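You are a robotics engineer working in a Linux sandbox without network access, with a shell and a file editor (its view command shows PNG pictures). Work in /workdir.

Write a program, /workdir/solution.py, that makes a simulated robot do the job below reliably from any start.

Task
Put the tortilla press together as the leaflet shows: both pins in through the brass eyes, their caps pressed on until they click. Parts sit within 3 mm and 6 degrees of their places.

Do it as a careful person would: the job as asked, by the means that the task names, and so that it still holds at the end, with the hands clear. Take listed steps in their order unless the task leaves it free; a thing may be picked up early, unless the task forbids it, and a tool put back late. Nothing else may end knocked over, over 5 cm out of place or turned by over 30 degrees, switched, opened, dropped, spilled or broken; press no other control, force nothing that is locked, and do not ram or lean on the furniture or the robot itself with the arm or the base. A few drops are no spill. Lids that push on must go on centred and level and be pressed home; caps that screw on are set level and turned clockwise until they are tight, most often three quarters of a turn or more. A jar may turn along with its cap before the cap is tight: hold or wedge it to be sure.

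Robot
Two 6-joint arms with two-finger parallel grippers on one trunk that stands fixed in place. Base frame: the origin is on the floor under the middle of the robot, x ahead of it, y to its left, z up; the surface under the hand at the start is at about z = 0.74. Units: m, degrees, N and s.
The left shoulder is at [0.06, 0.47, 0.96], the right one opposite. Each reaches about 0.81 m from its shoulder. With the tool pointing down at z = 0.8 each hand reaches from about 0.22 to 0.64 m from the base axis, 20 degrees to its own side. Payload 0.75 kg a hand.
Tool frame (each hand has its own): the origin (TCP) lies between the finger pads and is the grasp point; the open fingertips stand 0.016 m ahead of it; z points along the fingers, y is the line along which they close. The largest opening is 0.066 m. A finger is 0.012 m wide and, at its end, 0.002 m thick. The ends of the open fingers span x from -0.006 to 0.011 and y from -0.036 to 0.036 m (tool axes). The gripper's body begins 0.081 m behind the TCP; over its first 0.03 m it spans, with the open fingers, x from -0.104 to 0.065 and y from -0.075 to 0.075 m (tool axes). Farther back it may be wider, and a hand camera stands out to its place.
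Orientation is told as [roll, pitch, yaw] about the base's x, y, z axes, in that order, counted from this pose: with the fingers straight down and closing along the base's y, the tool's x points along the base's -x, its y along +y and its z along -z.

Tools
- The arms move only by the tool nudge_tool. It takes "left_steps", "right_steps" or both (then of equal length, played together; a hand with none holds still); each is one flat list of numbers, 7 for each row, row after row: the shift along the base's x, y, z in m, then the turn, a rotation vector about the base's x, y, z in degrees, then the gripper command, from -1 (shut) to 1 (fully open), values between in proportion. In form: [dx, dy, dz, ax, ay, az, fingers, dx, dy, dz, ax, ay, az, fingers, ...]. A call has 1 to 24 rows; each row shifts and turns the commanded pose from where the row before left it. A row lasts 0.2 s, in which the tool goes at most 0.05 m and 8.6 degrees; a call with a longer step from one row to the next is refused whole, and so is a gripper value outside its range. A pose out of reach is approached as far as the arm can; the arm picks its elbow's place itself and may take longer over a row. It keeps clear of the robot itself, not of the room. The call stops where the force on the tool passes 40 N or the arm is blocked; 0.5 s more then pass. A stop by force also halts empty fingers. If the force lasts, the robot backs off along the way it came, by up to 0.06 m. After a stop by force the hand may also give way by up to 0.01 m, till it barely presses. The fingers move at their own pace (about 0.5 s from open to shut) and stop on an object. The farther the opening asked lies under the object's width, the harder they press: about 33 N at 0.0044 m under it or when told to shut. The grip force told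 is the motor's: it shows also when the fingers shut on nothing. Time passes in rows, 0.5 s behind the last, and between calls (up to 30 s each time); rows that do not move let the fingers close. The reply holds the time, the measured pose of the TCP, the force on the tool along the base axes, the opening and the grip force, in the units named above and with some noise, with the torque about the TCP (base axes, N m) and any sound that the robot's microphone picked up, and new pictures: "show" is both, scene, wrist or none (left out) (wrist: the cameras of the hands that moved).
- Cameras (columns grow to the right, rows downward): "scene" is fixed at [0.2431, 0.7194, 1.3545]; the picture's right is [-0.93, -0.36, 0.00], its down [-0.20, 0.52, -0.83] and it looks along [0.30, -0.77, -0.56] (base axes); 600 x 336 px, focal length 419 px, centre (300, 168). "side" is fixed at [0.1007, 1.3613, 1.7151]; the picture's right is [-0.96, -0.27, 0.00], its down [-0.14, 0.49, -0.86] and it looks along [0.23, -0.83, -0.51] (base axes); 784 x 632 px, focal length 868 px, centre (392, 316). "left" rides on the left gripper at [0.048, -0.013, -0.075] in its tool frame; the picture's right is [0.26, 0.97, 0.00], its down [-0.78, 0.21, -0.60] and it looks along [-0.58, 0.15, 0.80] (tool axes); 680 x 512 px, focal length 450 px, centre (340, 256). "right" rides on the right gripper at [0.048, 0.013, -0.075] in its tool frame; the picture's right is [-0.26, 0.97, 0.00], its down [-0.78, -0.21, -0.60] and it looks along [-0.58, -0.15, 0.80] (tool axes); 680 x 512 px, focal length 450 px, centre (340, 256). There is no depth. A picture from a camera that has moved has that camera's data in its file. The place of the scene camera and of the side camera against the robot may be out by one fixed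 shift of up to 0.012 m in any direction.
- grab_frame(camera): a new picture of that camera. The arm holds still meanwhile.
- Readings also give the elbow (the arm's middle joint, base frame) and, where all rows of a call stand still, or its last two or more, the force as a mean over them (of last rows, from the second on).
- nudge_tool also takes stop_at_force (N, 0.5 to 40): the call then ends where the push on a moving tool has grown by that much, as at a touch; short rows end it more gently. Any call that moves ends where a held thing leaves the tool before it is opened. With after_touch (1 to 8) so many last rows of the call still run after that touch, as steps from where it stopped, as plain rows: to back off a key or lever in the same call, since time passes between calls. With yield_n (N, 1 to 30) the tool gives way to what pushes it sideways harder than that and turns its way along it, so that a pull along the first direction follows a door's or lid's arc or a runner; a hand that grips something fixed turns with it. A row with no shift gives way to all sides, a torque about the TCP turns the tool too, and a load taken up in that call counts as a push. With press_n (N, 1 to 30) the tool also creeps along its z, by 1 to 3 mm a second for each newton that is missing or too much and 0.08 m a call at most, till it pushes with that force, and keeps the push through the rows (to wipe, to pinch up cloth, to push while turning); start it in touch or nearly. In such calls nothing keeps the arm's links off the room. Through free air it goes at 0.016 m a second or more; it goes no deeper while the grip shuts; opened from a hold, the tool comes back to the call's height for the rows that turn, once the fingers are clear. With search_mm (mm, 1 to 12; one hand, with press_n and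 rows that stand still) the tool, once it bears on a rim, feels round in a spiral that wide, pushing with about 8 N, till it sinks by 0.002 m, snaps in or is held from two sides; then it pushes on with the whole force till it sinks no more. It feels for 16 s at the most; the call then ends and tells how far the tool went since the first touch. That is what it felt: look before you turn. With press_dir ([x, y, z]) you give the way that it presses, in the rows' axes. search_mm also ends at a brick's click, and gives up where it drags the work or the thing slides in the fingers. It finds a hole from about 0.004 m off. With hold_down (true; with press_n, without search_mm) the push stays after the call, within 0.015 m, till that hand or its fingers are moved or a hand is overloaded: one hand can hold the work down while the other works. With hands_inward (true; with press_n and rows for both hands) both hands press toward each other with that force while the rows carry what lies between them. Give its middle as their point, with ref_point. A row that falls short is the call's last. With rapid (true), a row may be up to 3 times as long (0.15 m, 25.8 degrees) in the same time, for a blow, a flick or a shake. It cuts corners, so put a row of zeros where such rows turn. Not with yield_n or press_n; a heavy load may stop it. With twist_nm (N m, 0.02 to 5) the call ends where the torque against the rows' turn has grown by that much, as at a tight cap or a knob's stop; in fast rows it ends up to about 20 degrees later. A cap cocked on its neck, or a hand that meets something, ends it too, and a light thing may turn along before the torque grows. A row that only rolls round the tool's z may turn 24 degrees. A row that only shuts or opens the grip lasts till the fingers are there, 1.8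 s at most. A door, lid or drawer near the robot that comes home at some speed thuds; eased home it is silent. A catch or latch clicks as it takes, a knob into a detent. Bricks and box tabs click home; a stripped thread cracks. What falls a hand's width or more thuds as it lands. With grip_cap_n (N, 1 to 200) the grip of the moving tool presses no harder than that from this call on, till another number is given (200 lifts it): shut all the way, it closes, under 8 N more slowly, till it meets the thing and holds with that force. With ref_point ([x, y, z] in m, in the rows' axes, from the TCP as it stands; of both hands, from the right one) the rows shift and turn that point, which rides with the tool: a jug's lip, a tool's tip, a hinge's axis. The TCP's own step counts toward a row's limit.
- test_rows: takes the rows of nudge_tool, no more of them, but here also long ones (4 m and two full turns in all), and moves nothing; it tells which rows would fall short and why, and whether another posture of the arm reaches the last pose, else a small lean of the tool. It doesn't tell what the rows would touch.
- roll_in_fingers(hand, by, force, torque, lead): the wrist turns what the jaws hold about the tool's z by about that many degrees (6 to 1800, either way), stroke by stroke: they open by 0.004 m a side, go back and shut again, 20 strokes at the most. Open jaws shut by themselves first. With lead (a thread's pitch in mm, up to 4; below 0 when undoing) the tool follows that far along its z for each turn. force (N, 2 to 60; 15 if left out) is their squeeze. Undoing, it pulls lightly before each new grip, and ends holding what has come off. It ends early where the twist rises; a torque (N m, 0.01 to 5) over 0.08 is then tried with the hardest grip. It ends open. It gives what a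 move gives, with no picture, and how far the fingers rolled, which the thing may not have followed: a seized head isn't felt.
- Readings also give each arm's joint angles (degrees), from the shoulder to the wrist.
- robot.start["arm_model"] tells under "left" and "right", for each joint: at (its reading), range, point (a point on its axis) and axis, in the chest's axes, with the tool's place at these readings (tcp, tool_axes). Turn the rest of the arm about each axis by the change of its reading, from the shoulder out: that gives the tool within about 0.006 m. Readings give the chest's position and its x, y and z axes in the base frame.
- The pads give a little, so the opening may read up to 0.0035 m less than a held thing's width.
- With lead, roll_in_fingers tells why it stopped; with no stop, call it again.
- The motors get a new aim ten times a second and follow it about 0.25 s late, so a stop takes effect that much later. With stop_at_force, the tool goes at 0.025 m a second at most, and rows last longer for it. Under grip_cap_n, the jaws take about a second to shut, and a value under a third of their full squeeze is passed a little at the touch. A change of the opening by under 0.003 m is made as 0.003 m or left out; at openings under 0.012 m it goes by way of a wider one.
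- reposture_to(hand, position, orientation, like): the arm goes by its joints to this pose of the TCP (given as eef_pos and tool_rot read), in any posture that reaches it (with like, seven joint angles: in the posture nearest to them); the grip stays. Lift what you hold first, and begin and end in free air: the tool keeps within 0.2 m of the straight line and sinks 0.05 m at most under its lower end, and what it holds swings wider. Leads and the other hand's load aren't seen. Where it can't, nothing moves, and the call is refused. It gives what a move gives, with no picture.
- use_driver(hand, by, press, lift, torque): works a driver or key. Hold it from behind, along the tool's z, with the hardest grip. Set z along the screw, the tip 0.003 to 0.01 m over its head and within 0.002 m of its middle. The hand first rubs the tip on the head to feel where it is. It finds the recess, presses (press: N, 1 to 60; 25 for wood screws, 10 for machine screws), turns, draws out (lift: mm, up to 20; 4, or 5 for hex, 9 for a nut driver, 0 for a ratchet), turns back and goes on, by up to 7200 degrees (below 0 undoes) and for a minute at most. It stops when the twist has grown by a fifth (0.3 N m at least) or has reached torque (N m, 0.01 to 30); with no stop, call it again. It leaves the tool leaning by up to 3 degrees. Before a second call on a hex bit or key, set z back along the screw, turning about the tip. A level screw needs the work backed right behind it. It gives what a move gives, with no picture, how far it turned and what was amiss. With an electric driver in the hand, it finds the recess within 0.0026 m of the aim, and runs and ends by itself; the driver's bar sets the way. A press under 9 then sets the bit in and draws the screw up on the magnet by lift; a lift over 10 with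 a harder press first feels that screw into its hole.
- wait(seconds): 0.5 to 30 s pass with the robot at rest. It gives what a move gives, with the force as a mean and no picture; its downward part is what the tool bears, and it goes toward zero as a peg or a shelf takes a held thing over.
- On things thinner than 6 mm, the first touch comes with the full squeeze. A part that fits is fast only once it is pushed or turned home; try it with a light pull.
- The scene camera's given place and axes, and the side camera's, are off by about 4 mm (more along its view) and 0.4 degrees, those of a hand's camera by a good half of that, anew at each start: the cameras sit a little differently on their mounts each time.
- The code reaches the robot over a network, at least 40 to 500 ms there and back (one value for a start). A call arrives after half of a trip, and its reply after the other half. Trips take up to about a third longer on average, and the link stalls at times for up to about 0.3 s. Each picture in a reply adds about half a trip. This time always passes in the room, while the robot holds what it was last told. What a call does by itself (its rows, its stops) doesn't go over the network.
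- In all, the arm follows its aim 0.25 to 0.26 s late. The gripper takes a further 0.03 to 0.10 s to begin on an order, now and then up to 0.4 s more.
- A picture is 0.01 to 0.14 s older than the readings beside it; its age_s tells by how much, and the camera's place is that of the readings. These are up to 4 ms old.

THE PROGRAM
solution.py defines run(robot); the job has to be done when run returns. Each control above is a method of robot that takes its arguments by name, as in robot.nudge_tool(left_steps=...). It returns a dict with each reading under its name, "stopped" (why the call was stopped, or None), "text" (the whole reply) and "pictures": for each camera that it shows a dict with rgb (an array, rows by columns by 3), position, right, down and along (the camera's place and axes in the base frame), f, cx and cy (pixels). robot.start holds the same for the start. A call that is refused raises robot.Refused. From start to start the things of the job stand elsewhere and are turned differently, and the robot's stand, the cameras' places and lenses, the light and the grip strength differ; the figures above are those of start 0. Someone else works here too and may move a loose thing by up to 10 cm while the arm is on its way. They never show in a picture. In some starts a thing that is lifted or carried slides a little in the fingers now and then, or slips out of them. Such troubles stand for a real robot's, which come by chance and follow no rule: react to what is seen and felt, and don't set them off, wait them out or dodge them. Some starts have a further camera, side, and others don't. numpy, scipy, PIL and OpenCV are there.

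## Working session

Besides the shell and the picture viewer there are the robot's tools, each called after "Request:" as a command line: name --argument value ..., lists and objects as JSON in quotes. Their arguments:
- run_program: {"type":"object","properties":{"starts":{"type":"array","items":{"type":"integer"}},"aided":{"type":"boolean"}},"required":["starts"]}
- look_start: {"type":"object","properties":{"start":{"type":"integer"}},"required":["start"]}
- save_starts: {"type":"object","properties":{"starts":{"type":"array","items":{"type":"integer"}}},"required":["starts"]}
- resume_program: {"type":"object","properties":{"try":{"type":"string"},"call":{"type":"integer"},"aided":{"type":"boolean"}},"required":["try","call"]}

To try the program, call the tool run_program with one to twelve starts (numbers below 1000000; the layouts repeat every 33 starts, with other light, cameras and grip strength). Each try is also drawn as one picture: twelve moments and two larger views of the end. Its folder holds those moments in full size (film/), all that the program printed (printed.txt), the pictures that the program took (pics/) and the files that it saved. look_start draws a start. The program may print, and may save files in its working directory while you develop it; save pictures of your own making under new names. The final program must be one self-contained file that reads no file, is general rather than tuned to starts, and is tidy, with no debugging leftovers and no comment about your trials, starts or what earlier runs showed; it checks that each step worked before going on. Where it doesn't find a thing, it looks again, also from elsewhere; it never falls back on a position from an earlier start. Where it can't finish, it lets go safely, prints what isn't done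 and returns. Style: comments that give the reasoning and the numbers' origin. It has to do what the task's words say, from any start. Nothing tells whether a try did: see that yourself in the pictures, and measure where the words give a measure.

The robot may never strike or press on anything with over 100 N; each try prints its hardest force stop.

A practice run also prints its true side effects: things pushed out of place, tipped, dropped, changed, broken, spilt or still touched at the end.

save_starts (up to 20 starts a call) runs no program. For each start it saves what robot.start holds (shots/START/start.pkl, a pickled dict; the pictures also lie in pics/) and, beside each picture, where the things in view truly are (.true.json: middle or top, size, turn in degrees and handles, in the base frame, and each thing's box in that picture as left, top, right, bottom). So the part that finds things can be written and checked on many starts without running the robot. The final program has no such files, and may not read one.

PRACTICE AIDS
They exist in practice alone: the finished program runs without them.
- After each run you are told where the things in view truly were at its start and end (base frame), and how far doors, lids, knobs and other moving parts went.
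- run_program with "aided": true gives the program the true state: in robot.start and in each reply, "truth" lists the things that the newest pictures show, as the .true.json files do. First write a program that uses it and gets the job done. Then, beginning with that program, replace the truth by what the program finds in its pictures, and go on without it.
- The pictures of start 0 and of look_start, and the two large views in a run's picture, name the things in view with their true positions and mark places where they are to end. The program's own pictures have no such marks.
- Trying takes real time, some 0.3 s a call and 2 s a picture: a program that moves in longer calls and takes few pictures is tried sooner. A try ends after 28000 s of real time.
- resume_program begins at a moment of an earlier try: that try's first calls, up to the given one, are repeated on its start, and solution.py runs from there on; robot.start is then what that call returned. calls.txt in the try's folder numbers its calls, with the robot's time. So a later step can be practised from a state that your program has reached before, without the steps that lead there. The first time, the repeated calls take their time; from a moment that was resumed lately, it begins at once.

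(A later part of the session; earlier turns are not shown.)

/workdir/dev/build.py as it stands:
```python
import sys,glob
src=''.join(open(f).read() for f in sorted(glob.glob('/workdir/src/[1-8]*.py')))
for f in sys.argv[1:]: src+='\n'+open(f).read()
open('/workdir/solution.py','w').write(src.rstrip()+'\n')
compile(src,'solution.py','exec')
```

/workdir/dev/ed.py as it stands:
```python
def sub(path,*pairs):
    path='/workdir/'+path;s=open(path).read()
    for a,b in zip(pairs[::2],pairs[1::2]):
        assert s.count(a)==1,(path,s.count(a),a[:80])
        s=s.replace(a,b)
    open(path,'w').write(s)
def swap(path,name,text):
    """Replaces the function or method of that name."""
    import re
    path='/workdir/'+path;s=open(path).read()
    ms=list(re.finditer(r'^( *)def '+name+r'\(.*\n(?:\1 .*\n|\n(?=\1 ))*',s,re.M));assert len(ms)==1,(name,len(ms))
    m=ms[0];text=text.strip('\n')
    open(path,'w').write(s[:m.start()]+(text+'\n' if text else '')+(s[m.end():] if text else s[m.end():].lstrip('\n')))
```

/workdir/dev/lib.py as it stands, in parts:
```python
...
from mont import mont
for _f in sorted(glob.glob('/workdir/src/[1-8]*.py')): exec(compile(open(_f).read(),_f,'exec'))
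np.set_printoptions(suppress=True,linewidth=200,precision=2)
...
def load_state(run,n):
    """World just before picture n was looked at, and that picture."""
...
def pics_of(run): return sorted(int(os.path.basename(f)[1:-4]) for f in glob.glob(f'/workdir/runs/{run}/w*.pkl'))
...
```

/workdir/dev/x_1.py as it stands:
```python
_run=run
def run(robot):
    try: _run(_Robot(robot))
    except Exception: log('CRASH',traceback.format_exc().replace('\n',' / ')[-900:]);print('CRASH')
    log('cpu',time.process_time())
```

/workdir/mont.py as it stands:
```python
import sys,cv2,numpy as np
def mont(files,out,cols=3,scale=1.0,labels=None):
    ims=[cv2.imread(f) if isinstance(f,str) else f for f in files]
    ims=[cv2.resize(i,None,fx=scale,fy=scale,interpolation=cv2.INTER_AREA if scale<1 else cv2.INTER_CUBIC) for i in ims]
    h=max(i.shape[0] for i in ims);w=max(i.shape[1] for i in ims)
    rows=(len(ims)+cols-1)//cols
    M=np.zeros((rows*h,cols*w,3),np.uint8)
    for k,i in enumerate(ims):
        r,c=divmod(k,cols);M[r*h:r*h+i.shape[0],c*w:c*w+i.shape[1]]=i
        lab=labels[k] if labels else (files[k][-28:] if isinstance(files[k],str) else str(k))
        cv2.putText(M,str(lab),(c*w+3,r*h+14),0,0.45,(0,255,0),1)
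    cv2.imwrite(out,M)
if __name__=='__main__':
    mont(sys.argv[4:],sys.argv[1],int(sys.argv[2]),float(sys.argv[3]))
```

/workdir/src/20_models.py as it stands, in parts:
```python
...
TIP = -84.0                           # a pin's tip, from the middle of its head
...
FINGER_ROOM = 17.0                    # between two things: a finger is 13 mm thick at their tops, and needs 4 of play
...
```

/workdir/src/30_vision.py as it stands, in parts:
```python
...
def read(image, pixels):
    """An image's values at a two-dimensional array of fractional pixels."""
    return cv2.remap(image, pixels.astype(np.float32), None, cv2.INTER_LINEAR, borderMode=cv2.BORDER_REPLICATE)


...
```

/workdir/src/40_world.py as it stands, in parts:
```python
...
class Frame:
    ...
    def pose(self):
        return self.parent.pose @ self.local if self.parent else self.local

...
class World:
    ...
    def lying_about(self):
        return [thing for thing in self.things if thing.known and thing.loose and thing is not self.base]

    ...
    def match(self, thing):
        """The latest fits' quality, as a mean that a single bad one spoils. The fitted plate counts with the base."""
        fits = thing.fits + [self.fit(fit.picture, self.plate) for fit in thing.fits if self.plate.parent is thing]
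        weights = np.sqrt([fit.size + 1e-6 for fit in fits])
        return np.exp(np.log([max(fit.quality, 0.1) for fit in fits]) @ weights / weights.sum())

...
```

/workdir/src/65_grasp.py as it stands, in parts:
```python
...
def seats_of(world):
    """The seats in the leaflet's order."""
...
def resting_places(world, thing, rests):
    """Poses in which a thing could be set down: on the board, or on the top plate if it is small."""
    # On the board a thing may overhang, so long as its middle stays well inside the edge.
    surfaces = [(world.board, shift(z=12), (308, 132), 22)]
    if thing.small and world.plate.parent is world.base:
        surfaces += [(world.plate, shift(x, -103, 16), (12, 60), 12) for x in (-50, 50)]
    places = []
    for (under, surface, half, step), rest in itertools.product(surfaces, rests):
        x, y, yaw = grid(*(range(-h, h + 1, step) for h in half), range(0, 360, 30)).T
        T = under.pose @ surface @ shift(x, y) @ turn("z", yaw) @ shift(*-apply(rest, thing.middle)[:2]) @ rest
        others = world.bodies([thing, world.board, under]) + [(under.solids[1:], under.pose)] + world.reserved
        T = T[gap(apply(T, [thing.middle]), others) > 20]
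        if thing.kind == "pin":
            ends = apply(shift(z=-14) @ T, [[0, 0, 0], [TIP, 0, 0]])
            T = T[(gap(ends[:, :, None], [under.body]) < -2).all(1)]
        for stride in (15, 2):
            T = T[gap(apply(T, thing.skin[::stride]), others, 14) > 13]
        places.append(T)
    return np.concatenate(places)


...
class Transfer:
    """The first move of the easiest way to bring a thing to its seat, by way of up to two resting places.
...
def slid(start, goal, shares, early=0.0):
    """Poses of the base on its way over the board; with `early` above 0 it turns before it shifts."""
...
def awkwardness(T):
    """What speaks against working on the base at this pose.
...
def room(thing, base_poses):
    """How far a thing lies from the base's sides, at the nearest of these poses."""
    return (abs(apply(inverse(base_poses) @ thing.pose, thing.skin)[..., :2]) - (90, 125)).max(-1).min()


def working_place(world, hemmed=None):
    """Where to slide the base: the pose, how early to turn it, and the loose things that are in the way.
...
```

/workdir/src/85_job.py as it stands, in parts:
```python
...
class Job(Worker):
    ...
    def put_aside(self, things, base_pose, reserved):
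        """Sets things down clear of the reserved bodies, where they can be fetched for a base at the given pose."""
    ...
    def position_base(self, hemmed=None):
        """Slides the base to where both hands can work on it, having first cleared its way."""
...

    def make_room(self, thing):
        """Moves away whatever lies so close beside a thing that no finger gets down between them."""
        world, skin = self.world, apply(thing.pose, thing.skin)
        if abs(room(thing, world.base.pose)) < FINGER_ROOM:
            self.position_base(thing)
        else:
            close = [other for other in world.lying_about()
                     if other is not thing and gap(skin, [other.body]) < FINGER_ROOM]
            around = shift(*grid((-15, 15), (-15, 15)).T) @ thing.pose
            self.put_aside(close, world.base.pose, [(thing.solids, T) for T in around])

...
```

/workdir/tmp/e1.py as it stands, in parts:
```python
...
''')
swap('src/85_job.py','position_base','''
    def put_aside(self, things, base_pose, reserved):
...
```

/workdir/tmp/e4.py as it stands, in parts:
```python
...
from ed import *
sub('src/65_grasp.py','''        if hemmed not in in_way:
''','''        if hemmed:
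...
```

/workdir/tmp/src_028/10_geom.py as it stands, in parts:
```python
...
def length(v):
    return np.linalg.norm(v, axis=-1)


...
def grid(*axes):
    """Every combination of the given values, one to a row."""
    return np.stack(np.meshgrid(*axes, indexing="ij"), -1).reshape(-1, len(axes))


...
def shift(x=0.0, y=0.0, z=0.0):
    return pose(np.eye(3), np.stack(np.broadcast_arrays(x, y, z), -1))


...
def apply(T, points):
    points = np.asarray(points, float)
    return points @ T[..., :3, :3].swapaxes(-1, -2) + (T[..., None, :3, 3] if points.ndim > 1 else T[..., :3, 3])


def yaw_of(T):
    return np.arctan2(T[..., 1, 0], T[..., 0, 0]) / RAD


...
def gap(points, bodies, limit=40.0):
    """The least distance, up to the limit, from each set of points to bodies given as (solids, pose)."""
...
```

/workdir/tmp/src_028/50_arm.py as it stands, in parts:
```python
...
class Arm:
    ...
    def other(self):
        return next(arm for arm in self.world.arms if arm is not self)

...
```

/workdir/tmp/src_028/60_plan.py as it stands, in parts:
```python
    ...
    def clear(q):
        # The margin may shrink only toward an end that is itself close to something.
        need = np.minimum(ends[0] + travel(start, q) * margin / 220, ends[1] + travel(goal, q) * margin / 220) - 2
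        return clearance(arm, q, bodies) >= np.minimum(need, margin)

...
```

Request:
run_program --starts '[222,226,227,229]' --aided true

```text
start 222: the program ran to its end; ended at 1296 s after 595 calls; force stops 0; side effects: none; picture: runs/029_start222/film.png
truly, at the start (base frame, m): press base middle [0.485, 0.019, 0.805], turned -92.0 degrees; top plate middle [0.476, 0.282, 0.772], turned 6.0 degrees; brass wear block middle [0.612, -0.275, 0.766], turned -166.0 degrees; walnut lever middle [0.458, -0.13, 0.765], turned -92.0 degrees; red-headed pivot pin middle [0.475, -0.244, 0.762], turned 170.0 degrees; red-headed pivot pin middle [0.4, -0.241, 0.762], turned 170.0 degrees; red pin cap middle [0.349, 0.294, 0.762], turned 173.0 degrees; red pin cap middle [0.346, 0.204, 0.762], turned 173.0 degrees; grey prep board middle [0.46, 0.02, 0.752], turned -92.0 degrees; press leaflet middle [0.762, 0.077, 0.873], turned -90.0 degrees
truly, at the end (base frame, m): press base middle [0.431, 0.027, 0.805], turned -89.0 degrees; top plate middle [0.447, 0.026, 0.797], turned -89.0 degrees; brass wear block middle [0.482, 0.027, 0.819], turned 91.0 degrees; walnut lever middle [0.45, 0.027, 0.846], turned -89.0 degrees; red-headed pivot pin middle [0.534, 0.025, 0.804], turned -178.0 degrees; red-headed pivot pin middle [0.331, 0.022, 0.845], turned 1.0 degrees; red pin cap middle [0.331, 0.067, 0.846], turned 0.0 degrees; red pin cap middle [0.534, 0.071, 0.804], turned 0.0 degrees; red tape gun middle [0.524, 0.569, 0.769], turned 10.0 degrees
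truly, parts that move: brown carton right bottom flap turns from 90 (shut) to 0 (open) degrees: -0 at the start, -0 to -0 on the way, -0 at the end; brown carton right wall turns from 90 (shut) to 0 (open) degrees: 2 at the start, 2 to 2 on the way, 2 at the end; brown carton back bottom flap turns from 90 (shut) to 0 (open) degrees: 0 at the start, 0 to 0 on the way, 0 at the end
Trouble: forced drop of the pin.
Trouble: forced drop of the cap.
The press is assembled.

start 226: the program ran to its end; ended at 1511 s after 615 calls; force stops 0; side effects: none; picture: runs/029_start226/film.png
truly, at the start (base frame, m): press base middle [0.427, 0.007, 0.805], turned -90.0 degrees; top plate middle [0.447, 0.232, 0.772], turned -90.0 degrees; brass wear block middle [0.484, -0.289, 0.766], turned -42.0 degrees; walnut lever middle [0.405, -0.143, 0.765], turned -90.0 degrees; red-headed pivot pin middle [0.427, -0.255, 0.762], turned 172.0 degrees; red-headed pivot pin middle [0.352, -0.255, 0.762], turned 172.0 degrees; red pin cap middle [0.282, 0.277, 0.762], turned 175.0 degrees; red pin cap middle [0.282, 0.187, 0.762], turned 175.0 degrees; grey prep board middle [0.402, 0.007, 0.752], turned -90.0 degrees; press leaflet middle [0.692, 0.014, 0.873], turned -87.0 degrees
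truly, at the end (base frame, m): press base middle [0.385, 0.059, 0.805], turned -92.0 degrees; top plate middle [0.401, 0.059, 0.797], turned -92.0 degrees; brass wear block middle [0.436, 0.057, 0.819], turned -94.0 degrees; walnut lever middle [0.404, 0.054, 0.846], turned -94.0 degrees; red-headed pivot pin middle [0.488, 0.05, 0.804], turned 178.0 degrees; red-headed pivot pin middle [0.444, -0.065, 0.76], turned 0.0 degrees; red pin cap middle [0.281, 0.279, 0.762], turned 175.0 degrees; red pin cap middle [0.49, 0.096, 0.804], turned 178.0 degrees; red tape gun middle [0.474, 0.519, 0.769], turned 10.0 degrees
truly, parts that move: brown carton back bottom flap turns from 90 (shut) to 0 (open) degrees: 0 at the start, 0 to 0 on the way, 0 at the end; brown carton back wall turns from 90 (shut) to 0 (open) degrees: 178 at the start, 178 to 178 on the way, 178 at the end
Trouble: forced drop of the lever.
Trouble: no hand can bring the lever to its place.
Trouble: forced drop of the pin.
Trouble: no hand can bring the pin to its place.
Trouble: no hand can bring the pin to its place.
Trouble: no hand can bring the pin to its place.
Trouble: no hand can bring the pin to its place.
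Trouble: no hand can bring the pin to its place.
Trouble: no hand can bring the pin to its place.
Trouble: no hand can bring the pin to its place.
Not done: lever pin, lever cap.

start 227: the program ran to its end; ended at 1458 s after 711 calls; force stops 0; side effects: none; picture: runs/029_start227/film.png
truly, at the start (base frame, m): press base middle [0.483, -0.045, 0.805], turned -88.0 degrees; top plate middle [0.535, 0.209, 0.772], turned 89.0 degrees; brass wear block middle [0.547, -0.242, 0.766], turned 67.0 degrees; walnut lever middle [0.468, -0.196, 0.765], turned -88.0 degrees; red-headed pivot pin middle [0.495, -0.308, 0.762], turned 174.0 degrees; red-headed pivot pin middle [0.42, -0.311, 0.762], turned 174.0 degrees; red pin cap middle [0.327, 0.219, 0.762], turned 177.0 degrees; red pin cap middle [0.331, 0.129, 0.762], turned 177.0 degrees; grey prep board middle [0.458, -0.046, 0.752], turned -88.0 degrees
truly, at the end (base frame, m): press base middle [0.411, 0.026, 0.805], turned -94.0 degrees; top plate middle [0.426, 0.024, 0.797], turned -93.0 degrees; brass wear block middle [0.46, 0.023, 0.819], turned 84.0 degrees; walnut lever middle [0.43, 0.024, 0.846], turned -95.0 degrees; red-headed pivot pin middle [0.513, 0.014, 0.804], turned -18.0 degrees; red-headed pivot pin middle [0.311, 0.03, 0.846], turned 179.0 degrees; red pin cap middle [0.315, 0.075, 0.846], turned -4.0 degrees; red pin cap middle [0.517, 0.059, 0.804], turned 176.0 degrees; red tape gun middle [0.524, 0.469, 0.769], turned 10.0 degrees
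truly, parts that move: brown carton back wall turns from 90 (shut) to 0 (open) degrees: 178 at the start, 178 to 178 on the way, 178 at the end; brown carton back bottom flap turns from 90 (shut) to 0 (open) degrees: 0 at the start, 0 to 0 on the way, 0 at the end; brown carton right wall turns from 90 (shut) to 0 (open) degrees: 2 at the start, 2 to 2 on the way, 2 at the end; brown carton right bottom flap turns from 90 (shut) to 0 (open) degrees: -0 at the start, -0 to -0 on the way, -0 at the end
Trouble: stopped in row 8 (left hand): the held thing left the tool; the commanded pose is now the measured one.
Trouble: forced drop of the pin.
Trouble: no hand can bring the pin to its place.
Trouble: forced drop of the cap.
The press is assembled.

start 229: the program ran to its end; ended at 1782 s after 801 calls; force stops 0; side effects: none; picture: runs/029_start229/film.png
truly, at the start (base frame, m): press base middle [0.534, 0.026, 0.805], turned -89.0 degrees; top plate middle [0.569, 0.27, 0.772], turned -178.0 degrees; brass wear block middle [0.675, -0.19, 0.766], turned 55.0 degrees; walnut lever middle [0.354, -0.2, 0.765], turned -175.0 degrees; red-headed pivot pin middle [0.537, -0.237, 0.762], turned 173.0 degrees; red-headed pivot pin middle [0.462, -0.238, 0.762], turned 173.0 degrees; red pin cap middle [0.385, 0.294, 0.762], turned 175.0 degrees; red pin cap middle [0.386, 0.204, 0.762], turned 175.0 degrees; grey prep board middle [0.509, 0.025, 0.752], turned -89.0 degrees
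truly, at the end (base frame, m): press base middle [0.406, 0.057, 0.804], turned -97.0 degrees; top plate middle [0.421, 0.056, 0.796], turned -98.0 degrees; brass wear block middle [0.455, 0.051, 0.818], turned 82.0 degrees; walnut lever middle [0.424, 0.054, 0.844], turned -98.0 degrees; red-headed pivot pin middle [0.306, 0.065, 0.842], turned -179.0 degrees; red pin cap middle [0.311, 0.11, 0.842], turned -12.0 degrees; red pin cap middle [0.513, 0.085, 0.805], turned 176.0 degrees
truly, parts that move: brown carton right bottom flap turns from 90 (shut) to 0 (open) degrees: -0 at the start, -0 to -0 on the way, -0 at the end; brown carton back bottom flap turns from 90 (shut) to 0 (open) degrees: 0 at the start, 0 to 0 on the way, 0 at the end; brown carton back wall turns from 90 (shut) to 0 (open) degrees: 178 at the start, 178 to 178 on the way, 178 at the end
Trouble: forced drop of the lever.
Trouble: no hand can bring the lever to its place.
Trouble: forced drop of the pin.
Trouble: no hand can bring the pin to its place.
Trouble: forced drop of the cap.
The press is assembled.
```

```bash
cd /workdir; for s in 226 227 229; do echo == $s; awk '/FORCED DROP/{p=1} p' runs/029_start$s/trace.txt | grep -E "FORCED|BASE|TROUBLE|make_room|put_aside| drag | plan |find (pin|lever) " | cut -c1-190 | head -42; done
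```

```text
== 226
 278     FORCED DROP lever [103.3   8.5  47.5] w 0.0
 278     TROUBLE forced drop of the lever
 285     find lever True [435.  -93.8 775.4] -89 [0.  0.1 1. ] [(89, 88), (90, 3)]
 287     find lever True [430.8 -95.3 768.5] -90 [0.  0.1 1. ] []
 289     find lever True [431.2 -95.5 768.4] -90 [0.1 0.1 1. ] []
 292     find lever True [432.9 -94.8 767.3] -90 [0.1 0.  1. ] []
 294     find lever True [432.8 -94.8 767.3] -90 [0.1 0.  1. ] []
 299         find lever True [435.  -95.6 764.9] -89 [0. 0. 1.] [(81, 135), (87, 100)]
 299       TROUBLE no hand can bring the lever to its place
 299   make_room lever
 299    put_aside [395.  38. 753.]
 306    drag right
 325    BASE [405.3  28.4] -94.1 [('lever', 9), ('pin', 148), ('cap', 141)]
 332    drag left
 351    BASE [393.4  39.3] -89.9 [('lever', 28), ('pin', 155), ('cap', 141)]
 354     find lever True [434.1 -91.  764.8] -89 [0. 0. 1.] []
 356     find lever True [433.9 -91.3 764.8] -89 [0. 0. 1.] []
 358     find lever True [433.9 -91.2 764.8] -89 [0. 0. 1.] []
 361     find lever True [434.  -91.  764.6] -89 [0. 0. 1.] []
 363     find lever True [434.  -91.  764.6] -89 [0. 0. 1.] []
 367         find lever True [433.4 -90.3 765.1] -89 [0. 0. 1.] [(87, 164), (72, 199)]
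 367       plan 24 right z [ 0.5  0.  -0.9] x [0.9 0.  0.5] place None
 422         find pin True [ 348.9 -251.5  762.2] -90 [ 0. -0.  1.] [(78, 134)]
 422       plan 20 right z [-0.   0.6 -0.8] x [-0.  -0.8 -0.6] place None
 438     FORCED DROP pin [101.4  38.6  42.3] w 0.0
 438     TROUBLE forced drop of the pin
 446     find pin False [431.6 -62.5 795.7] 180 [-0.  0.  1.] []
 448     find pin True [440.6 -64.1 759.8] 178 [ 0.1 -0.   1. ] [(58, 67)]
 457         find pin True [440.7 -62.8 760.4] 180 [0.1 0.  1. ] [(78, 137), (62, 152)]
 457       TROUBLE no hand can bring the pin to its place
 457   make_room pin
 457    put_aside [393.  70. 753.]
 468    drag left
 487    BASE [385.7  57. ] -95.8 [('pin', 12), ('cap', 114)]
 493    drag left
 512    BASE [382.4  66.1] -92.1 [('pin', 25), ('cap', 113)]
 524   put_aside [420.   0. 753.]
 528       find pin True [441.4 -58.7 759.7] 180 [ 0.1 -0.   1. ] [(79, 137), (64, 117)]
 528     TROUBLE no hand can bring the pin to its place
 528   make_room pin
 528    put_aside [382.  65. 753.]
 541   put_aside [420.   0. 753.]
== 227
 350     NO FORCED DROP
 404         find pin True [ 415.4 -314.9  759.7] -88 [0.1 0.  1. ] [(71, 129)]
 404       plan 20 right z [-0.   0.5 -0.8] x [ 0.  -0.8 -0.5] place None
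 418     FORCED DROP pin [102.7 -65.2  40.8] w 0.0
 418     TROUBLE forced drop of the pin
 426     find pin False [ 357.5 -104.4  793.4] 180 [ 0. -0.  1.] []
 428     find pin False [ 357.5 -104.3  793.4] 180 [ 0. -0.  1.] []
 431     find pin True [358.8 -94.6 776.8] -167 [-0.3  0.   0.9] [(60, 43)]
 437         find pin True [ 360.8 -103.7  758.5] 179 [ 0.1 -0.   1. ] [(77, 150), (62, 156)]
 437       TROUBLE no hand can bring the pin to its place
 437   make_room pin
 437    put_aside [409.  28. 753.]
 447    drag left
 466    BASE [407.6  22.8] -93.7 [('pin', 28), ('cap', 90)]
 482         find pin True [ 361.  -101.4  757.9] 179 [ 0.1 -0.   1. ] [(81, 169), (68, 136)]
 482       plan 20 right z [ 0.5 -0.  -0.9] x [-0.9  0.  -0.5] place None
 541       plan 20 left z [ 0.  -0.6 -0.8] x [-0.   0.8 -0.6] place None
 566     FORCED DROP cap [-101.9  -57.9   41.5] w 0.0
 566     TROUBLE forced drop of the cap
 590       plan 20 left z [-0.6  0.  -0.8] x [ 0.8 -0.1 -0.6] place None
== 229
 367     FORCED DROP lever [100.8   3.7  50.5] w 0.0
 367     TROUBLE forced drop of the lever
 374     find lever True [ 424.3 -106.7  764.9] -89 [-0.  0.  1.] [(87, 24), (76, 20)]
 376     find lever True [ 424.9 -105.8  765.1] -89 [0. 0. 1.] []
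 378     find lever True [ 419.6 -109.3  787.2] -89 [ 0. -0.  1.] [(78, 146)]
 381     find lever True [ 419.5 -109.3  787.2] -89 [ 0. -0.  1.] []
 383     find lever True [ 419.5 -109.3  787.2] -89 [ 0. -0.  1.] []
 387         find lever True [ 423.8 -106.7  765.2] -88 [0. 0. 1.] [(60, 158), (88, 112)]
 387       TROUBLE no hand can bring the lever to its place
 387   make_room lever
 387    put_aside [407.  42. 751.]
 396    drag right
 415    BASE [415.8  31.6] -95.1 [('lever', 17), ('pin', 125), ('cap', 162)]
 419     find lever True [ 423.8 -104.3  765.2] -88 [0. 0. 1.] []
 422     find lever True [ 424.2 -104.2  765.2] -88 [0. 0. 1.] []
 424     find lever True [ 424.3 -104.4  765.1] -88 [0. 0. 1.] []
 428     find lever True [ 424.3 -104.4  765.1] -88 [0. 0. 1.] []
 430     find lever True [ 424.3 -104.4  765.1] -88 [0. 0. 1.] []
 434         find lever True [ 424.6 -104.9  764.8] -89 [0. 0. 1.] [(83, 195), (80, 151)]
 434       plan 24 right z [ 0.6  0.  -0.8] x [0.8 0.  0.6] place None
 500         find pin True [ 459.2 -235.6  759.8] -90 [ 0.1 -0.   1. ] [(60, 134)]
 500       plan 20 right z [-0.   0.5 -0.8] x [-0.  -0.8 -0.5] place None
 516     FORCED DROP pin [99.1 36.2 43.5] w 0.0
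 516     TROUBLE forced drop of the pin
 524     find pin True [451.5 -73.5 762. ] 173 [ 0. -0.  1.] [(64, 80)]
 535         find pin True [451.7 -72.3 759.4] 175 [0.1 0.  1. ] [(80, 127), (81, 138)]
 535       TROUBLE no hand can bring the pin to its place
 535   make_room pin
 535    put_aside [405.  62. 751.]
 546    drag left
 565    BASE [400.1  56.8] -93.6 [('pin', 24), ('cap', 140)]
 583         find pin True [452.1 -71.5 759.5] 175 [ 0.1 -0.   1. ] [(77, 137), (62, 117)]
 583       plan 20 right z [ 0.5 -0.  -0.8] x [-0.8  0.1 -0.5] place None
 639       plan 20 left z [ 0.  -0.7 -0.7] x [-0.   0.7 -0.7] place None
 674     FORCED DROP cap [-100.5   66.    41.8] w 0.0
 674     TROUBLE forced drop of the cap
 700       plan 20 left z [-0. -0. -1.] x [-0.1 -1.   0. ] place (array([392.1, 315.2, 763.2]), -89)
 730       plan 20 left z [ 0.  -0.7 -0.7] x [-0.   0.7 -0.7] place None
```

```bash
cd /workdir && cat > dev/t_hem3.py <<'EOF'
exec(open('/workdir/dev/lib.py').read())
_h=Transfer.has_room;C=collections.Counter()
def h(s,st,r,c):
    x=_h(s,st,r,c);C[st,bool(x)]+=1;global M;M=s;return x
Transfer.has_room=h
run='029_start226';w,_=load_state(run,min(m for m in pics_of(run) if m>528));seat=seats_of(w)[5];b=w.base
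t=[x for x in seat.things if x.loose][0];print(t.pose,room(t,b.pose),awkwardness(b.pose))
goal,early,in_way=working_place(w)
for name,bp,res in(('direct',None,[]),('aside',goal,[(b.solids[:1],T) for T in slid(b.pose,goal,np.linspace(0,1,7),early)])):
    w.reserved=res;C.clear();t0=time.process_time()
    try: m=Transfer(w,t,seat,bp);r='ok '+str(m.place is None)
    except NoGrip: r='FAIL'
    print(name,r,dict(C),'%.1f s'%(time.process_time()-t0),[np.isfinite(x).sum() for x in M.tables])
for d in (5,10,15,20,30):
    w.reserved=[];old=b.local;b.local=shift(0,d)@old;C.clear()
    try: m=Transfer(w,t,seat);r='ok '+str(m.place is None)
    except NoGrip: r='FAIL'
    print(d,r,dict(C));b.local=old
EOF
OMP_NUM_THREADS=1 python3 dev/t_hem3.py; awk '$1>=528' runs/029_start226/trace.txt | grep -E "BASE|TROUBLE|make_room|put_aside| drag " | cut -c1-120 | head -24
```

```text
[[ -1.    -0.     0.09 404.54]
 [  0.    -1.    -0.   -58.71]
 [  0.09  -0.     1.   763.06]
 [  0.     0.     0.     1.  ]] 22.84421558395252 3.1313246483102875
direct ok True {(0, True): 1, (1, True): 1} 0.1 s [np.int64(154), np.int64(568), np.int64(2913)]
aside FAIL {(0, True): 28, (1, True): 5, (2, False): 946, (0, False): 54, (2, True): 49} 2.6 s [np.int64(100), np.int64(520), np.int64(1967)]
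5 ok True {(0, True): 1, (1, True): 1}
10 ok True {(0, True): 1, (1, True): 1}
15 ok True {(0, True): 1, (1, True): 1}
20 ok True {(0, True): 1, (1, True): 1}
30 ok True {(0, True): 1, (1, True): 1}
 528     TROUBLE no hand can bring the pin to its place
 528   make_room pin
 528    put_aside [382.  65. 753.]
 541   put_aside [420.   0. 753.]
 545     TROUBLE no hand can bring the pin to its place
 545   make_room pin
 545    put_aside [382.  65. 753.]
 558   put_aside [420.   0. 752.]
 562     TROUBLE no hand can bring the pin to its place
 562   make_room pin
 562    put_aside [382.  65. 753.]
 575   put_aside [420.   0. 753.]
 579     TROUBLE no hand can bring the pin to its place
 579   make_room pin
 579    put_aside [382.  65. 753.]
 592   put_aside [420.   0. 752.]
 596     TROUBLE no hand can bring the pin to its place
 596   make_room pin
 596    put_aside [382.  65. 753.]
 609   put_aside [420.   0. 753.]
 613     TROUBLE no hand can bring the pin to its place
 613   make_room pin
 613    put_aside [382.  65. 753.]
```

```bash
cd /workdir && cat > tmp/e5.py <<'EOF'
import sys; sys.path.insert(0,'/workdir/dev')
from ed import *
sub('src/65_grasp.py','''            ends = apply(shift(z=-14) @ T, [[0, 0, 0], [TIP, 0, 0]])
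''','''            # Both its ends need support. Sunk by this much, they are then 2 mm inside even the thin board.
            ends = apply(shift(z=-13.4) @ T, [[0, 0, 0], [TIP, 0, 0]])
''')
swap('src/85_job.py','make_room','''
    def make_room(self, thing):
        """Moves away whatever lies so close beside a thing that a finger can hardly get down between them."""
        world, skin = self.world, apply(thing.pose, thing.skin)
        if -FINGER_ROOM < room(thing, world.base.pose) < 1.5 * FINGER_ROOM:
            self.position_base(thing)
        close = [other for other in world.lying_about() if other is not thing and gap(skin, [other.body]) < FINGER_ROOM]
        around = shift(*grid((-15, 15), (-15, 15)).T) @ thing.pose
        self.put_aside(close, world.base.pose, [(thing.solids, T) for T in around])
''')
EOF
cat > dev/t_same.py <<'EOF'
# Replans every logged transfer of the traced batch with the given sources.
import sys,re
src=open('/workdir/dev/lib.py').read().replace('/workdir/src/',sys.argv[1]+'/');exec(src)
for f in sorted(glob.glob('runs/027*/trace.txt')+glob.glob('runs/024_start17[16]/trace.txt')):
    run=f.split('/')[1];ns=pics_of(run);name=None
    for l in open(f,errors='ignore'):
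        m=re.match(r' *(\d+) +fill (.*)',l)
        if m: name=m[2]
        if name and l.split()[1:2]==['plan']:
            n=int(l.split()[0]);w,_=load_state(run,min(k for k in ns if k>n));seat=next(s for s in seats_of(w) if s.name==name)
            arm=w.arms[l.split()[3]=='right'];t=min(seat.things,key=lambda x:length((x.pose-arm.tool.pose)[:3,3]))
            try: m=Transfer(w,t,seat);print(run,n,name,m.arm.name,m.width,(t.pose@m.grasp)[:3,2].round(1),None if m.place is None else (apply(m.place,t.middle).round(),round(yaw_of(m.place))),flush=True)
            except Trouble as e: print(run,n,name,e)
EOF
python3 tmp/e5.py; awk 'length>120{print FILENAME": "$0}' src/*.py; OMP_NUM_THREADS=1 python3 dev/t_hem3.py | sed -n 5,6p; (OMP_NUM_THREADS=1 python3 dev/t_same.py /workdir/src > tmp/s1.txt 2>&1 & OMP_NUM_THREADS=1 python3 dev/t_same.py /workdir/tmp/src_028 > tmp/s0.txt 2>&1; wait); wc -l tmp/s0.txt tmp/s1.txt; diff tmp/s0.txt tmp/s1.txt | grep '^[<>]'
```

```text
direct ok True {(0, True): 1, (1, True): 1} 0.3 s [np.int64(154), np.int64(568), np.int64(42956)]
aside ok False {(0, True): 1, (1, True): 1, (2, False): 3, (0, False): 2, (2, True): 1} 0.3 s [np.int64(152), np.int64(520), np.int64(32301)]
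  123 tmp/s0.txt
  123 tmp/s1.txt
  246 total
< 024_start171 447 lever pin right 20 [ 0.  -0.1 -1. ] (array([401., -40., 800.]), -176)
> 024_start171 447 lever pin right 20 [-0.   0.5 -0.8] (array([461., -35., 800.]), -176)
< 024_start171 542 lever cap left 20 [-0.   0.3 -1. ] (array([377., -29., 802.]), 94)
> 024_start171 542 lever cap left 20 [ 0.  -0.7 -0.7] (array([ 328., -123.,  762.]), -29)
< 027_start212 132 hinge pin right 20 [-0.   0.6 -0.8] (array([395.,  55., 801.]), -176)
> 027_start212 132 hinge pin right 20 [-0.  0. -1.] (array([402., -45., 801.]), -176)
< 027_start212 567 lever cap left 20 [-0.   0.3 -1. ] (array([368., -48., 803.]), 94)
> 027_start212 567 lever cap left 20 [-0.   0.3 -1. ] (array([369., -60., 803.]), 94)
< 027_start216 255 lever right 24 [ 0. -0. -1.] (array([262., -26., 766.]), 0)
> 027_start216 255 lever right 24 [ 0. -0. -1.] (array([262., -70., 766.]), 180)
< 027_start217 208 wear block right 40 [ 0.2  0.1 -1. ] (array([372., -44., 803.]), 61)
> 027_start217 208 wear block right 40 [ 0.4  0.1 -0.9] (array([407.,  68., 804.]), 61)
< 027_start219 267 wear block right 40 [ 0.3 -0.2 -0.9] (array([364.,  58., 804.]), -113)
> 027_start219 267 wear block right 40 [ 0.4 -0.2 -0.9] (array([400.,  62., 804.]), -113)
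```

```bash
cd /workdir && python3 dev/build.py dev/trace.py dev/x_hem.py dev/x_1.py
```

```text
(no output)
```

Request:
run_program --starts '[226,230,228,223]' --aided true

```text
start 226: the program ran to its end; ended at 1897 s after 846 calls; force stops 0; side effects: none; picture: runs/030_start226/film.png
truly, at the start (base frame, m): press base middle [0.427, 0.007, 0.805], turned -90.0 degrees; top plate middle [0.447, 0.232, 0.772], turned -90.0 degrees; brass wear block middle [0.484, -0.289, 0.766], turned -42.0 degrees; walnut lever middle [0.405, -0.143, 0.765], turned -90.0 degrees; red-headed pivot pin middle [0.427, -0.255, 0.762], turned 172.0 degrees; red-headed pivot pin middle [0.352, -0.255, 0.762], turned 172.0 degrees; red pin cap middle [0.282, 0.277, 0.762], turned 175.0 degrees; red pin cap middle [0.282, 0.187, 0.762], turned 175.0 degrees; grey prep board middle [0.402, 0.007, 0.752], turned -90.0 degrees; press leaflet middle [0.692, 0.014, 0.873], turned -87.0 degrees
truly, at the end (base frame, m): press base middle [0.413, 0.022, 0.805], turned -79.0 degrees; top plate middle [0.428, 0.024, 0.797], turned -79.0 degrees; brass wear block middle [0.462, 0.031, 0.819], turned -78.0 degrees; walnut lever middle [0.432, 0.026, 0.846], turned -79.0 degrees; red-headed pivot pin middle [0.515, 0.039, 0.804], turned 11.0 degrees; red-headed pivot pin middle [0.316, -0.001, 0.845], turned -168.0 degrees; red pin cap middle [0.307, 0.044, 0.846], turned -169.0 degrees; red pin cap middle [0.506, 0.083, 0.804], turned 11.0 degrees; red tape gun middle [0.474, 0.519, 0.769], turned 10.0 degrees
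truly, parts that move: brown carton back bottom flap turns from 90 (shut) to 0 (open) degrees: 0 at the start, 0 to 0 on the way, 0 at the end; brown carton back wall turns from 90 (shut) to 0 (open) degrees: 178 at the start, 178 to 178 on the way, 178 at the end; brown carton right bottom flap turns from 90 (shut) to 0 (open) degrees: -0 at the start, -0 to -0 on the way, -0 at the end; brown carton right wall turns from 90 (shut) to 0 (open) degrees: 2 at the start, 2 to 2 on the way, 2 at the end
Trouble: forced drop of the lever.
Trouble: no hand can bring the lever to its place.
Trouble: forced drop of the pin.
Trouble: no hand can bring the pin to its place.
Trouble: forced drop of the cap.
The press is assembled.

start 230: the program ran to its end; ended at 1368 s after 641 calls; force stops 0; side effects: none; picture: runs/030_start230/film.png
truly, at the start (base frame, m): press base middle [0.531, -0.019, 0.805], turned -94.0 degrees; top plate middle [0.585, 0.192, 0.772], turned -98.0 degrees; brass wear block middle [0.666, -0.322, 0.766], turned -125.0 degrees; walnut lever middle [0.354, -0.245, 0.765], turned 9.0 degrees; red-headed pivot pin middle [0.529, -0.297, 0.762], turned 172.0 degrees; red-headed pivot pin middle [0.454, -0.297, 0.762], turned 172.0 degrees; red pin cap middle [0.386, 0.236, 0.762], turned 174.0 degrees; red pin cap middle [0.386, 0.146, 0.762], turned 174.0 degrees; grey prep board middle [0.505, -0.035, 0.752], turned -90.0 degrees
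truly, at the end (base frame, m): press base middle [0.412, 0.009, 0.804], turned -97.0 degrees; top plate middle [0.426, 0.007, 0.796], turned -96.0 degrees; brass wear block middle [0.461, 0.004, 0.818], turned -96.0 degrees; walnut lever middle [0.429, 0.006, 0.844], turned -97.0 degrees; red-headed pivot pin middle [0.513, -0.007, 0.805], turned -167.0 degrees; red-headed pivot pin middle [0.311, 0.017, 0.842], turned -177.0 degrees; red pin cap middle [0.316, 0.062, 0.842], turned 173.0 degrees; red pin cap middle [0.518, 0.038, 0.805], turned 178.0 degrees; red tape gun middle [0.574, 0.469, 0.769], turned 10.0 degrees
truly, parts that move: brown carton right wall turns from 90 (shut) to 0 (open) degrees: 2 at the start, 2 to 2 on the way, 2 at the end; brown carton right bottom flap turns from 90 (shut) to 0 (open) degrees: -0 at the start, -0 to -0 on the way, -0 at the end; brown carton back bottom flap turns from 90 (shut) to 0 (open) degrees: 0 at the start, 0 to 0 on the way, 0 at the end; brown carton back wall turns from 90 (shut) to 0 (open) degrees: 178 at the start, 178 to 178 on the way, 178 at the end; brown carton right top flap turns from 90 (shut) to 0 (open) degrees: -0 at the start, -0 to -0 on the way, -0 at the end
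Trouble: forced drop of the pin.
Trouble: no hand can bring the pin to its place.
Trouble: forced drop of the cap.
The press is assembled.

start 228: the program ran to its end; ended at 1606 s after 782 calls; force stops 0; side effects: none; picture: runs/030_start228/film.png
truly, at the start (base frame, m): press base middle [0.435, -0.048, 0.805], turned -90.0 degrees; top plate middle [0.459, 0.18, 0.772], turned 15.0 degrees; brass wear block middle [0.523, -0.369, 0.766], turned -74.0 degrees; walnut lever middle [0.302, -0.324, 0.765], turned -169.0 degrees; red-headed pivot pin middle [0.436, -0.311, 0.762], turned 172.0 degrees; red-headed pivot pin middle [0.361, -0.311, 0.762], turned 172.0 degrees; red pin cap middle [0.289, 0.221, 0.762], turned 175.0 degrees; red pin cap middle [0.29, 0.131, 0.762], turned 175.0 degrees; grey prep board middle [0.41, -0.048, 0.752], turned -90.0 degrees; press leaflet middle [0.752, -0.044, 0.873], turned -72.0 degrees
truly, at the end (base frame, m): press base middle [0.407, 0.02, 0.805], turned -98.0 degrees; top plate middle [0.422, 0.017, 0.797], turned -98.0 degrees; brass wear block middle [0.457, 0.012, 0.819], turned -98.0 degrees; walnut lever middle [0.426, 0.016, 0.846], turned -99.0 degrees; red-headed pivot pin middle [0.509, 0.002, 0.804], turned 173.0 degrees; red-headed pivot pin middle [0.308, 0.029, 0.846], turned -9.0 degrees; red pin cap middle [0.314, 0.074, 0.846], turned -19.0 degrees; red pin cap middle [0.515, 0.047, 0.804], turned 172.0 degrees; red tape gun middle [0.474, 0.469, 0.769], turned 10.0 degrees; brown carton right bottom flap middle [0.315, 0.64, 0.744], turned to -0.0 degrees (shut 90.0, open 0.0); brown carton right wall middle [0.4, 0.64, 0.744], turned to 2.0 degrees (shut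 90.0, open 0.0); brown carton back bottom flap middle [0.311, 0.675, 0.751], turned to 0.0 degrees (shut 90.0, open 0.0); brown carton back wall middle [0.4, 0.675, 0.751], turned to 178.0 degrees (shut 90.0, open 0.0)
truly, parts that move: brown carton right bottom flap turns from 90 (shut) to 0 (open) degrees: -0 at the start, -0 to -0 on the way, -0 at the end; brown carton right wall turns from 90 (shut) to 0 (open) degrees: 2 at the start, 2 to 2 on the way, 2 at the end; brown carton back bottom flap turns from 90 (shut) to 0 (open) degrees: 0 at the start, 0 to 0 on the way, 0 at the end; brown carton back wall turns from 90 (shut) to 0 (open) degrees: 178 at the start, 178 to 178 on the way, 178 at the end; brown carton back top flap turns from 90 (shut) to 0 (open) degrees: 0 at the start, 0 to 0 on the way, 0 at the end
Trouble: forced drop of the lever.
Trouble: forced drop of the pin.
Trouble: no hand can bring the pin to its place.
Trouble: forced drop of the cap.
Trouble: the cap is not where it was.
The press is assembled.

start 223: the program ran to its end; ended at 1720 s after 735 calls; force stops 0; side effects: none; picture: runs/030_start223/film.png
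truly, at the start (base frame, m): press base middle [0.477, -0.09, 0.805], turned -89.0 degrees; top plate middle [0.486, 0.184, 0.772], turned -151.0 degrees; brass wear block middle [0.637, -0.387, 0.754], turned -153.0 degrees; walnut lever middle [0.316, -0.284, 0.765], turned 178.0 degrees; red-headed pivot pin middle [0.48, -0.353, 0.762], turned 172.0 degrees; red-headed pivot pin middle [0.405, -0.354, 0.762], turned 172.0 degrees; red pin cap middle [0.329, 0.178, 0.762], turned 175.0 degrees; red pin cap middle [0.33, 0.088, 0.762], turned 175.0 degrees; grey prep board middle [0.452, -0.091, 0.752], turned -89.0 degrees
truly, at the end (base frame, m): press base middle [0.402, 0.008, 0.805], turned -96.0 degrees; top plate middle [0.417, 0.004, 0.797], turned -95.0 degrees; brass wear block middle [0.452, 0.001, 0.819], turned -96.0 degrees; walnut lever middle [0.421, 0.003, 0.846], turned -98.0 degrees; red-headed pivot pin middle [0.504, -0.007, 0.804], turned 175.0 degrees; red-headed pivot pin middle [0.303, 0.015, 0.845], turned -10.0 degrees; red pin cap middle [0.466, 0.102, 0.762], turned -102.0 degrees; red pin cap middle [0.509, 0.038, 0.804], turned 174.0 degrees; brown carton back bottom flap middle [0.361, 0.625, 0.751], turned to 0.0 degrees (shut 90.0, open 0.0); red tape gun middle [0.524, 0.419, 0.769], turned 10.0 degrees; brown carton back wall middle [0.45, 0.625, 0.751], turned to 178.0 degrees (shut 90.0, open 0.0); brown carton back top flap middle [0.539, 0.625, 0.751], turned to 0.0 degrees (shut 90.0, open 0.0)
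truly, parts that move: brown carton back bottom flap turns from 90 (shut) to 0 (open) degrees: 0 at the start, 0 to 0 on the way, 0 at the end; brown carton back top flap turns from 90 (shut) to 0 (open) degrees: 0 at the start, 0 to 0 on the way, 0 at the end; brown carton back wall turns from 90 (shut) to 0 (open) degrees: 178 at the start, 178 to 178 on the way, 178 at the end; brown carton right wall turns from 90 (shut) to 0 (open) degrees: 2 at the start, 2 to 2 on the way, 2 at the end; brown carton right bottom flap turns from 90 (shut) to 0 (open) degrees: -0 at the start, -0 to -0 on the way, -0 at the end
Trouble: stopped in row 7 (left hand): the held thing left the tool; the commanded pose is now the measured one.
Trouble: forced drop of the pin.
Trouble: no hand can bring the pin to its place.
Trouble: forced drop of the cap.
Trouble: the cap is not where it was.
Trouble: the cap is not where it was.
Trouble: the cap is not where it was.
Trouble: the cap is not where it was.
Trouble: the cap is not where it was.
Trouble: the cap has moved.
Trouble: the cap is not where it was.
Not done: lever cap.
```

```bash
cd /workdir; awk '/FORCED DROP cap/{p=1} p' runs/030_start223/trace.txt | grep -E "FORCED|TROUBLE|make_room| plan |find cap |inspect|seize|cap:" | cut -c1-170 | head -80; awk '/FORCED DROP cap/{p=1} p' runs/030_start228/trace.txt | grep -E "FORCED|TROUBLE|make_room| plan |find cap |inspect" | cut -c1-170 | head -20
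```

```text
 601     FORCED DROP cap [-102.    52.8   43.1] w 0.0
 601     TROUBLE forced drop of the cap
 613     find cap True [497.  -52.4 827.1] 11 [-1.  -0.2  0.1] [(72, 50)]
 618     seen [618] bas:l81/128 pla:l91/74 boa:l79/141 lev:l82/116 lea:l73/74 pin:l79/20 pin:l90/18 cap:l78/38 cap:l69/35  | top plate [ 0.8 -0.4 -0.5] 1.2 | lever [0.3 1
 620     seen [620] bas:l70/159 pla:l84/82 boa:l77/128 lev:l53/39 lea:l65/27 blo:l45/9 cap:l82/34  | top plate [ 0.8 -0.4 -0.5] 1.2 | lever [0.2 0.9 0.5] 1.6 | wear block
 620       inspect cap
 624         find cap False [503.6 -40.8 807. ] 13 [-1.  -0.2  0.1] []
 624        TROUBLE the cap is not where it was
 630     find cap True [495.1 -58.5 838.7] 15 [-1.  -0.1 -0.2] [(71, 51)]
 635     seen [635] bas:l79/122 pla:l90/74 boa:l80/137 lev:l81/112 lea:l72/80 pin:l75/18 pin:l84/31 cap:l77/38 cap:l70/41  | top plate [ 0.9 -0.4 -0.6] 1.2 | lever [0.1 1
 637     seen [637] bas:l67/153 pla:l87/80 boa:l77/128 lev:l66/40 lea:l65/26 blo:l41/8 cap:l82/34  | top plate [ 0.9 -0.4 -0.6] 1.2 | lever [-0.   0.9  0.6] 1.7 | wear bl
 637       inspect cap
 641         find cap False [501.8 -33.6 825.5] 13 [-1.  -0.1 -0.2] []
 641        TROUBLE the cap is not where it was
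 647     find cap True [493.6 -58.2 839. ] 172 [-0.2  0.   1. ] [(74, 41)]
 652     seen [652] bas:l79/112 pla:l91/71 boa:l79/142 lev:l83/114 lea:l71/90 pin:l80/16 pin:l87/29 cap:l78/35 cap:l52/25  | top plate [ 0.8 -0.5 -0.7] 1.2 | lever [-0.1 
 654     seen [654] bas:l70/155 pla:l84/77 boa:l78/127 lev:l53/41 lea:l66/27 blo:l41/8 cap:l80/34  | top plate [ 0.8 -0.5 -0.7] 1.2 | lever [-0.1  0.9  0.7] 1.8 | wear bl
 654       inspect cap
 659         find cap False [501.9 -34.7 824.1] 172 [-0.2  0.   1. ] []
 659        TROUBLE the cap is not where it was
 666     find cap True [497.6 -49.9 824. ] 82 [-0. -0.  1.] [(57, 44)]
 671     seen [671] bas:l79/122 pla:l92/70 boa:l79/142 lev:l83/112 lea:l72/92 pin:l79/16 pin:l88/13 cap:l77/34 cap:l81/30  | top plate [ 0.8 -0.3 -0.6] 1.2 | lever [-0.2 
 673     seen [673] bas:l70/152 pla:l85/81 boa:l78/127 lev:l67/41 lea:l66/30 blo:l43/9 pin:l55/10 cap:l81/34  | top plate [ 0.8 -0.3 -0.6] 1.2 | lever [-0.2  0.9  0.7] 1.
 673       inspect cap
 677         find cap False [501.6 -34.1 823.8] 85 [ 0. -0.  1.] []
 677        TROUBLE the cap is not where it was
 683     find cap True [496.4 -52.6 829. ] 172 [-0.2  0.   1. ] [(69, 40)]
 688     seen [688] bas:l80/128 pla:l91/73 boa:l80/143 lev:l80/107 lea:l71/82 pin:l74/22 pin:l91/19 cap:l76/37 cap:l60/21  | top plate [ 0.8 -0.5 -0.6] 1.2 | lever [-0.3 
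 690     seen [690] bas:l70/151 pla:l83/81 boa:l78/127 lev:l57/42 lea:l66/26 blo:l38/8 pin:l63/10 cap:l80/34  | top plate [ 0.8 -0.5 -0.6] 1.2 | lever [-0.3  0.8  0.8] 1.
 690       inspect cap
 694         find cap False [503.2 -40.  807.4] 173 [-0.2  0.   1. ] []
 694        TROUBLE the cap is not where it was
 701     find cap True [494.9 -57.5 836.4] -30 [-1.  -0.1  0.2] [(67, 52)]
 706     seen [706] bas:l80/119 pla:l91/73 boa:l79/140 lev:l80/109 lea:l72/85 pin:l76/20 pin:l86/31 cap:l79/35 cap:l70/39  | top plate [ 0.8 -0.5 -0.7] 1.2 | lever [-0.3 
 708     seen [708] bas:l70/154 pla:l85/81 boa:l76/128 lev:l65/43 lea:l64/26 blo:l48/9 pin:l67/10 cap:l81/34  | top plate [ 0.8 -0.5 -0.7] 1.2 | lever [-0.4  0.8  0.8] 1.
 708       inspect cap
 713         find cap True [488.7  58.3 847.1] -78 [-1.   0.2 -0.1] [(81, 34), (0, 0)]
 713       plan 20 left z [ 0.3 -0.8 -0.5] x [ 0.2 -0.5  0.8] place None
 715       seize left cap [-4. -7.  7.]
 717         seen [717] bas:l57/107 pla:l67/63 cap:l1/100  | top plate [ 0.8 -0.4 -0.6] 1.2
 717        TROUBLE the cap has moved
 727     seen [727] bas:l79/116 pla:l91/70 boa:l79/143 lev:l84/108 lea:l70/95 pin:l85/13 pin:l84/28 cap:l77/34 cap:l53/48  | top plate [ 0.8 -0.4 -0.6] 1.2 | lever [-0.4 
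 729     seen [729] bas:l71/149 pla:l86/81 boa:l77/127 lev:l58/37 lea:l66/28 blo:l42/9 pin:l64/10 cap:l79/24 cap:l68/44  | top plate [ 0.8 -0.4 -0.6] 1.2 | lever [-0.5  0
 729       inspect cap
 733         find cap False [509.5  55.7 849.3] -74 [-1.   0.2 -0.1] []
 733        TROUBLE the cap is not where it was
 654     FORCED DROP cap [-98.1  66.2  43.1] w 0.0
 654     TROUBLE forced drop of the cap
 666     find cap True [498.  -32.8 834.4] -36 [-1.  -0.2 -0.1] [(63, 45)]
 673       inspect cap
 678         find cap False [497.4 -13.1 823.1] -31 [-1.  -0.2 -0.1] []
 678        TROUBLE the cap is not where it was
 685     find cap False [497.4 -13.  823.1] -31 [-1.  -0.2 -0.1] []
 687     find cap False [497.4 -13.  823.1] -31 [-1.  -0.2 -0.1] []
 690     find cap True [488.8 124.3 762. ] -7 [-0. -0.  1.] [(76, 33)]
 692       inspect cap
 697         find cap True [488.8 124.8 762.1] -7 [-0. -0.  1.] [(88, 85), (75, 105)]
 697       plan 20 left z [-0.1 -0.5 -0.9] x [-0.1 -0.9  0.5] place (array([344.8, 253.1, 763.7]), -119)
 718       inspect cap
 720         find cap True [341.7 253.8 764.8] -119 [-0. -0.  1.] [(83, 110)]
 720       plan 20 left z [-0.4 -0.6 -0.7] x [ 0.3  0.6 -0.7] place None
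```

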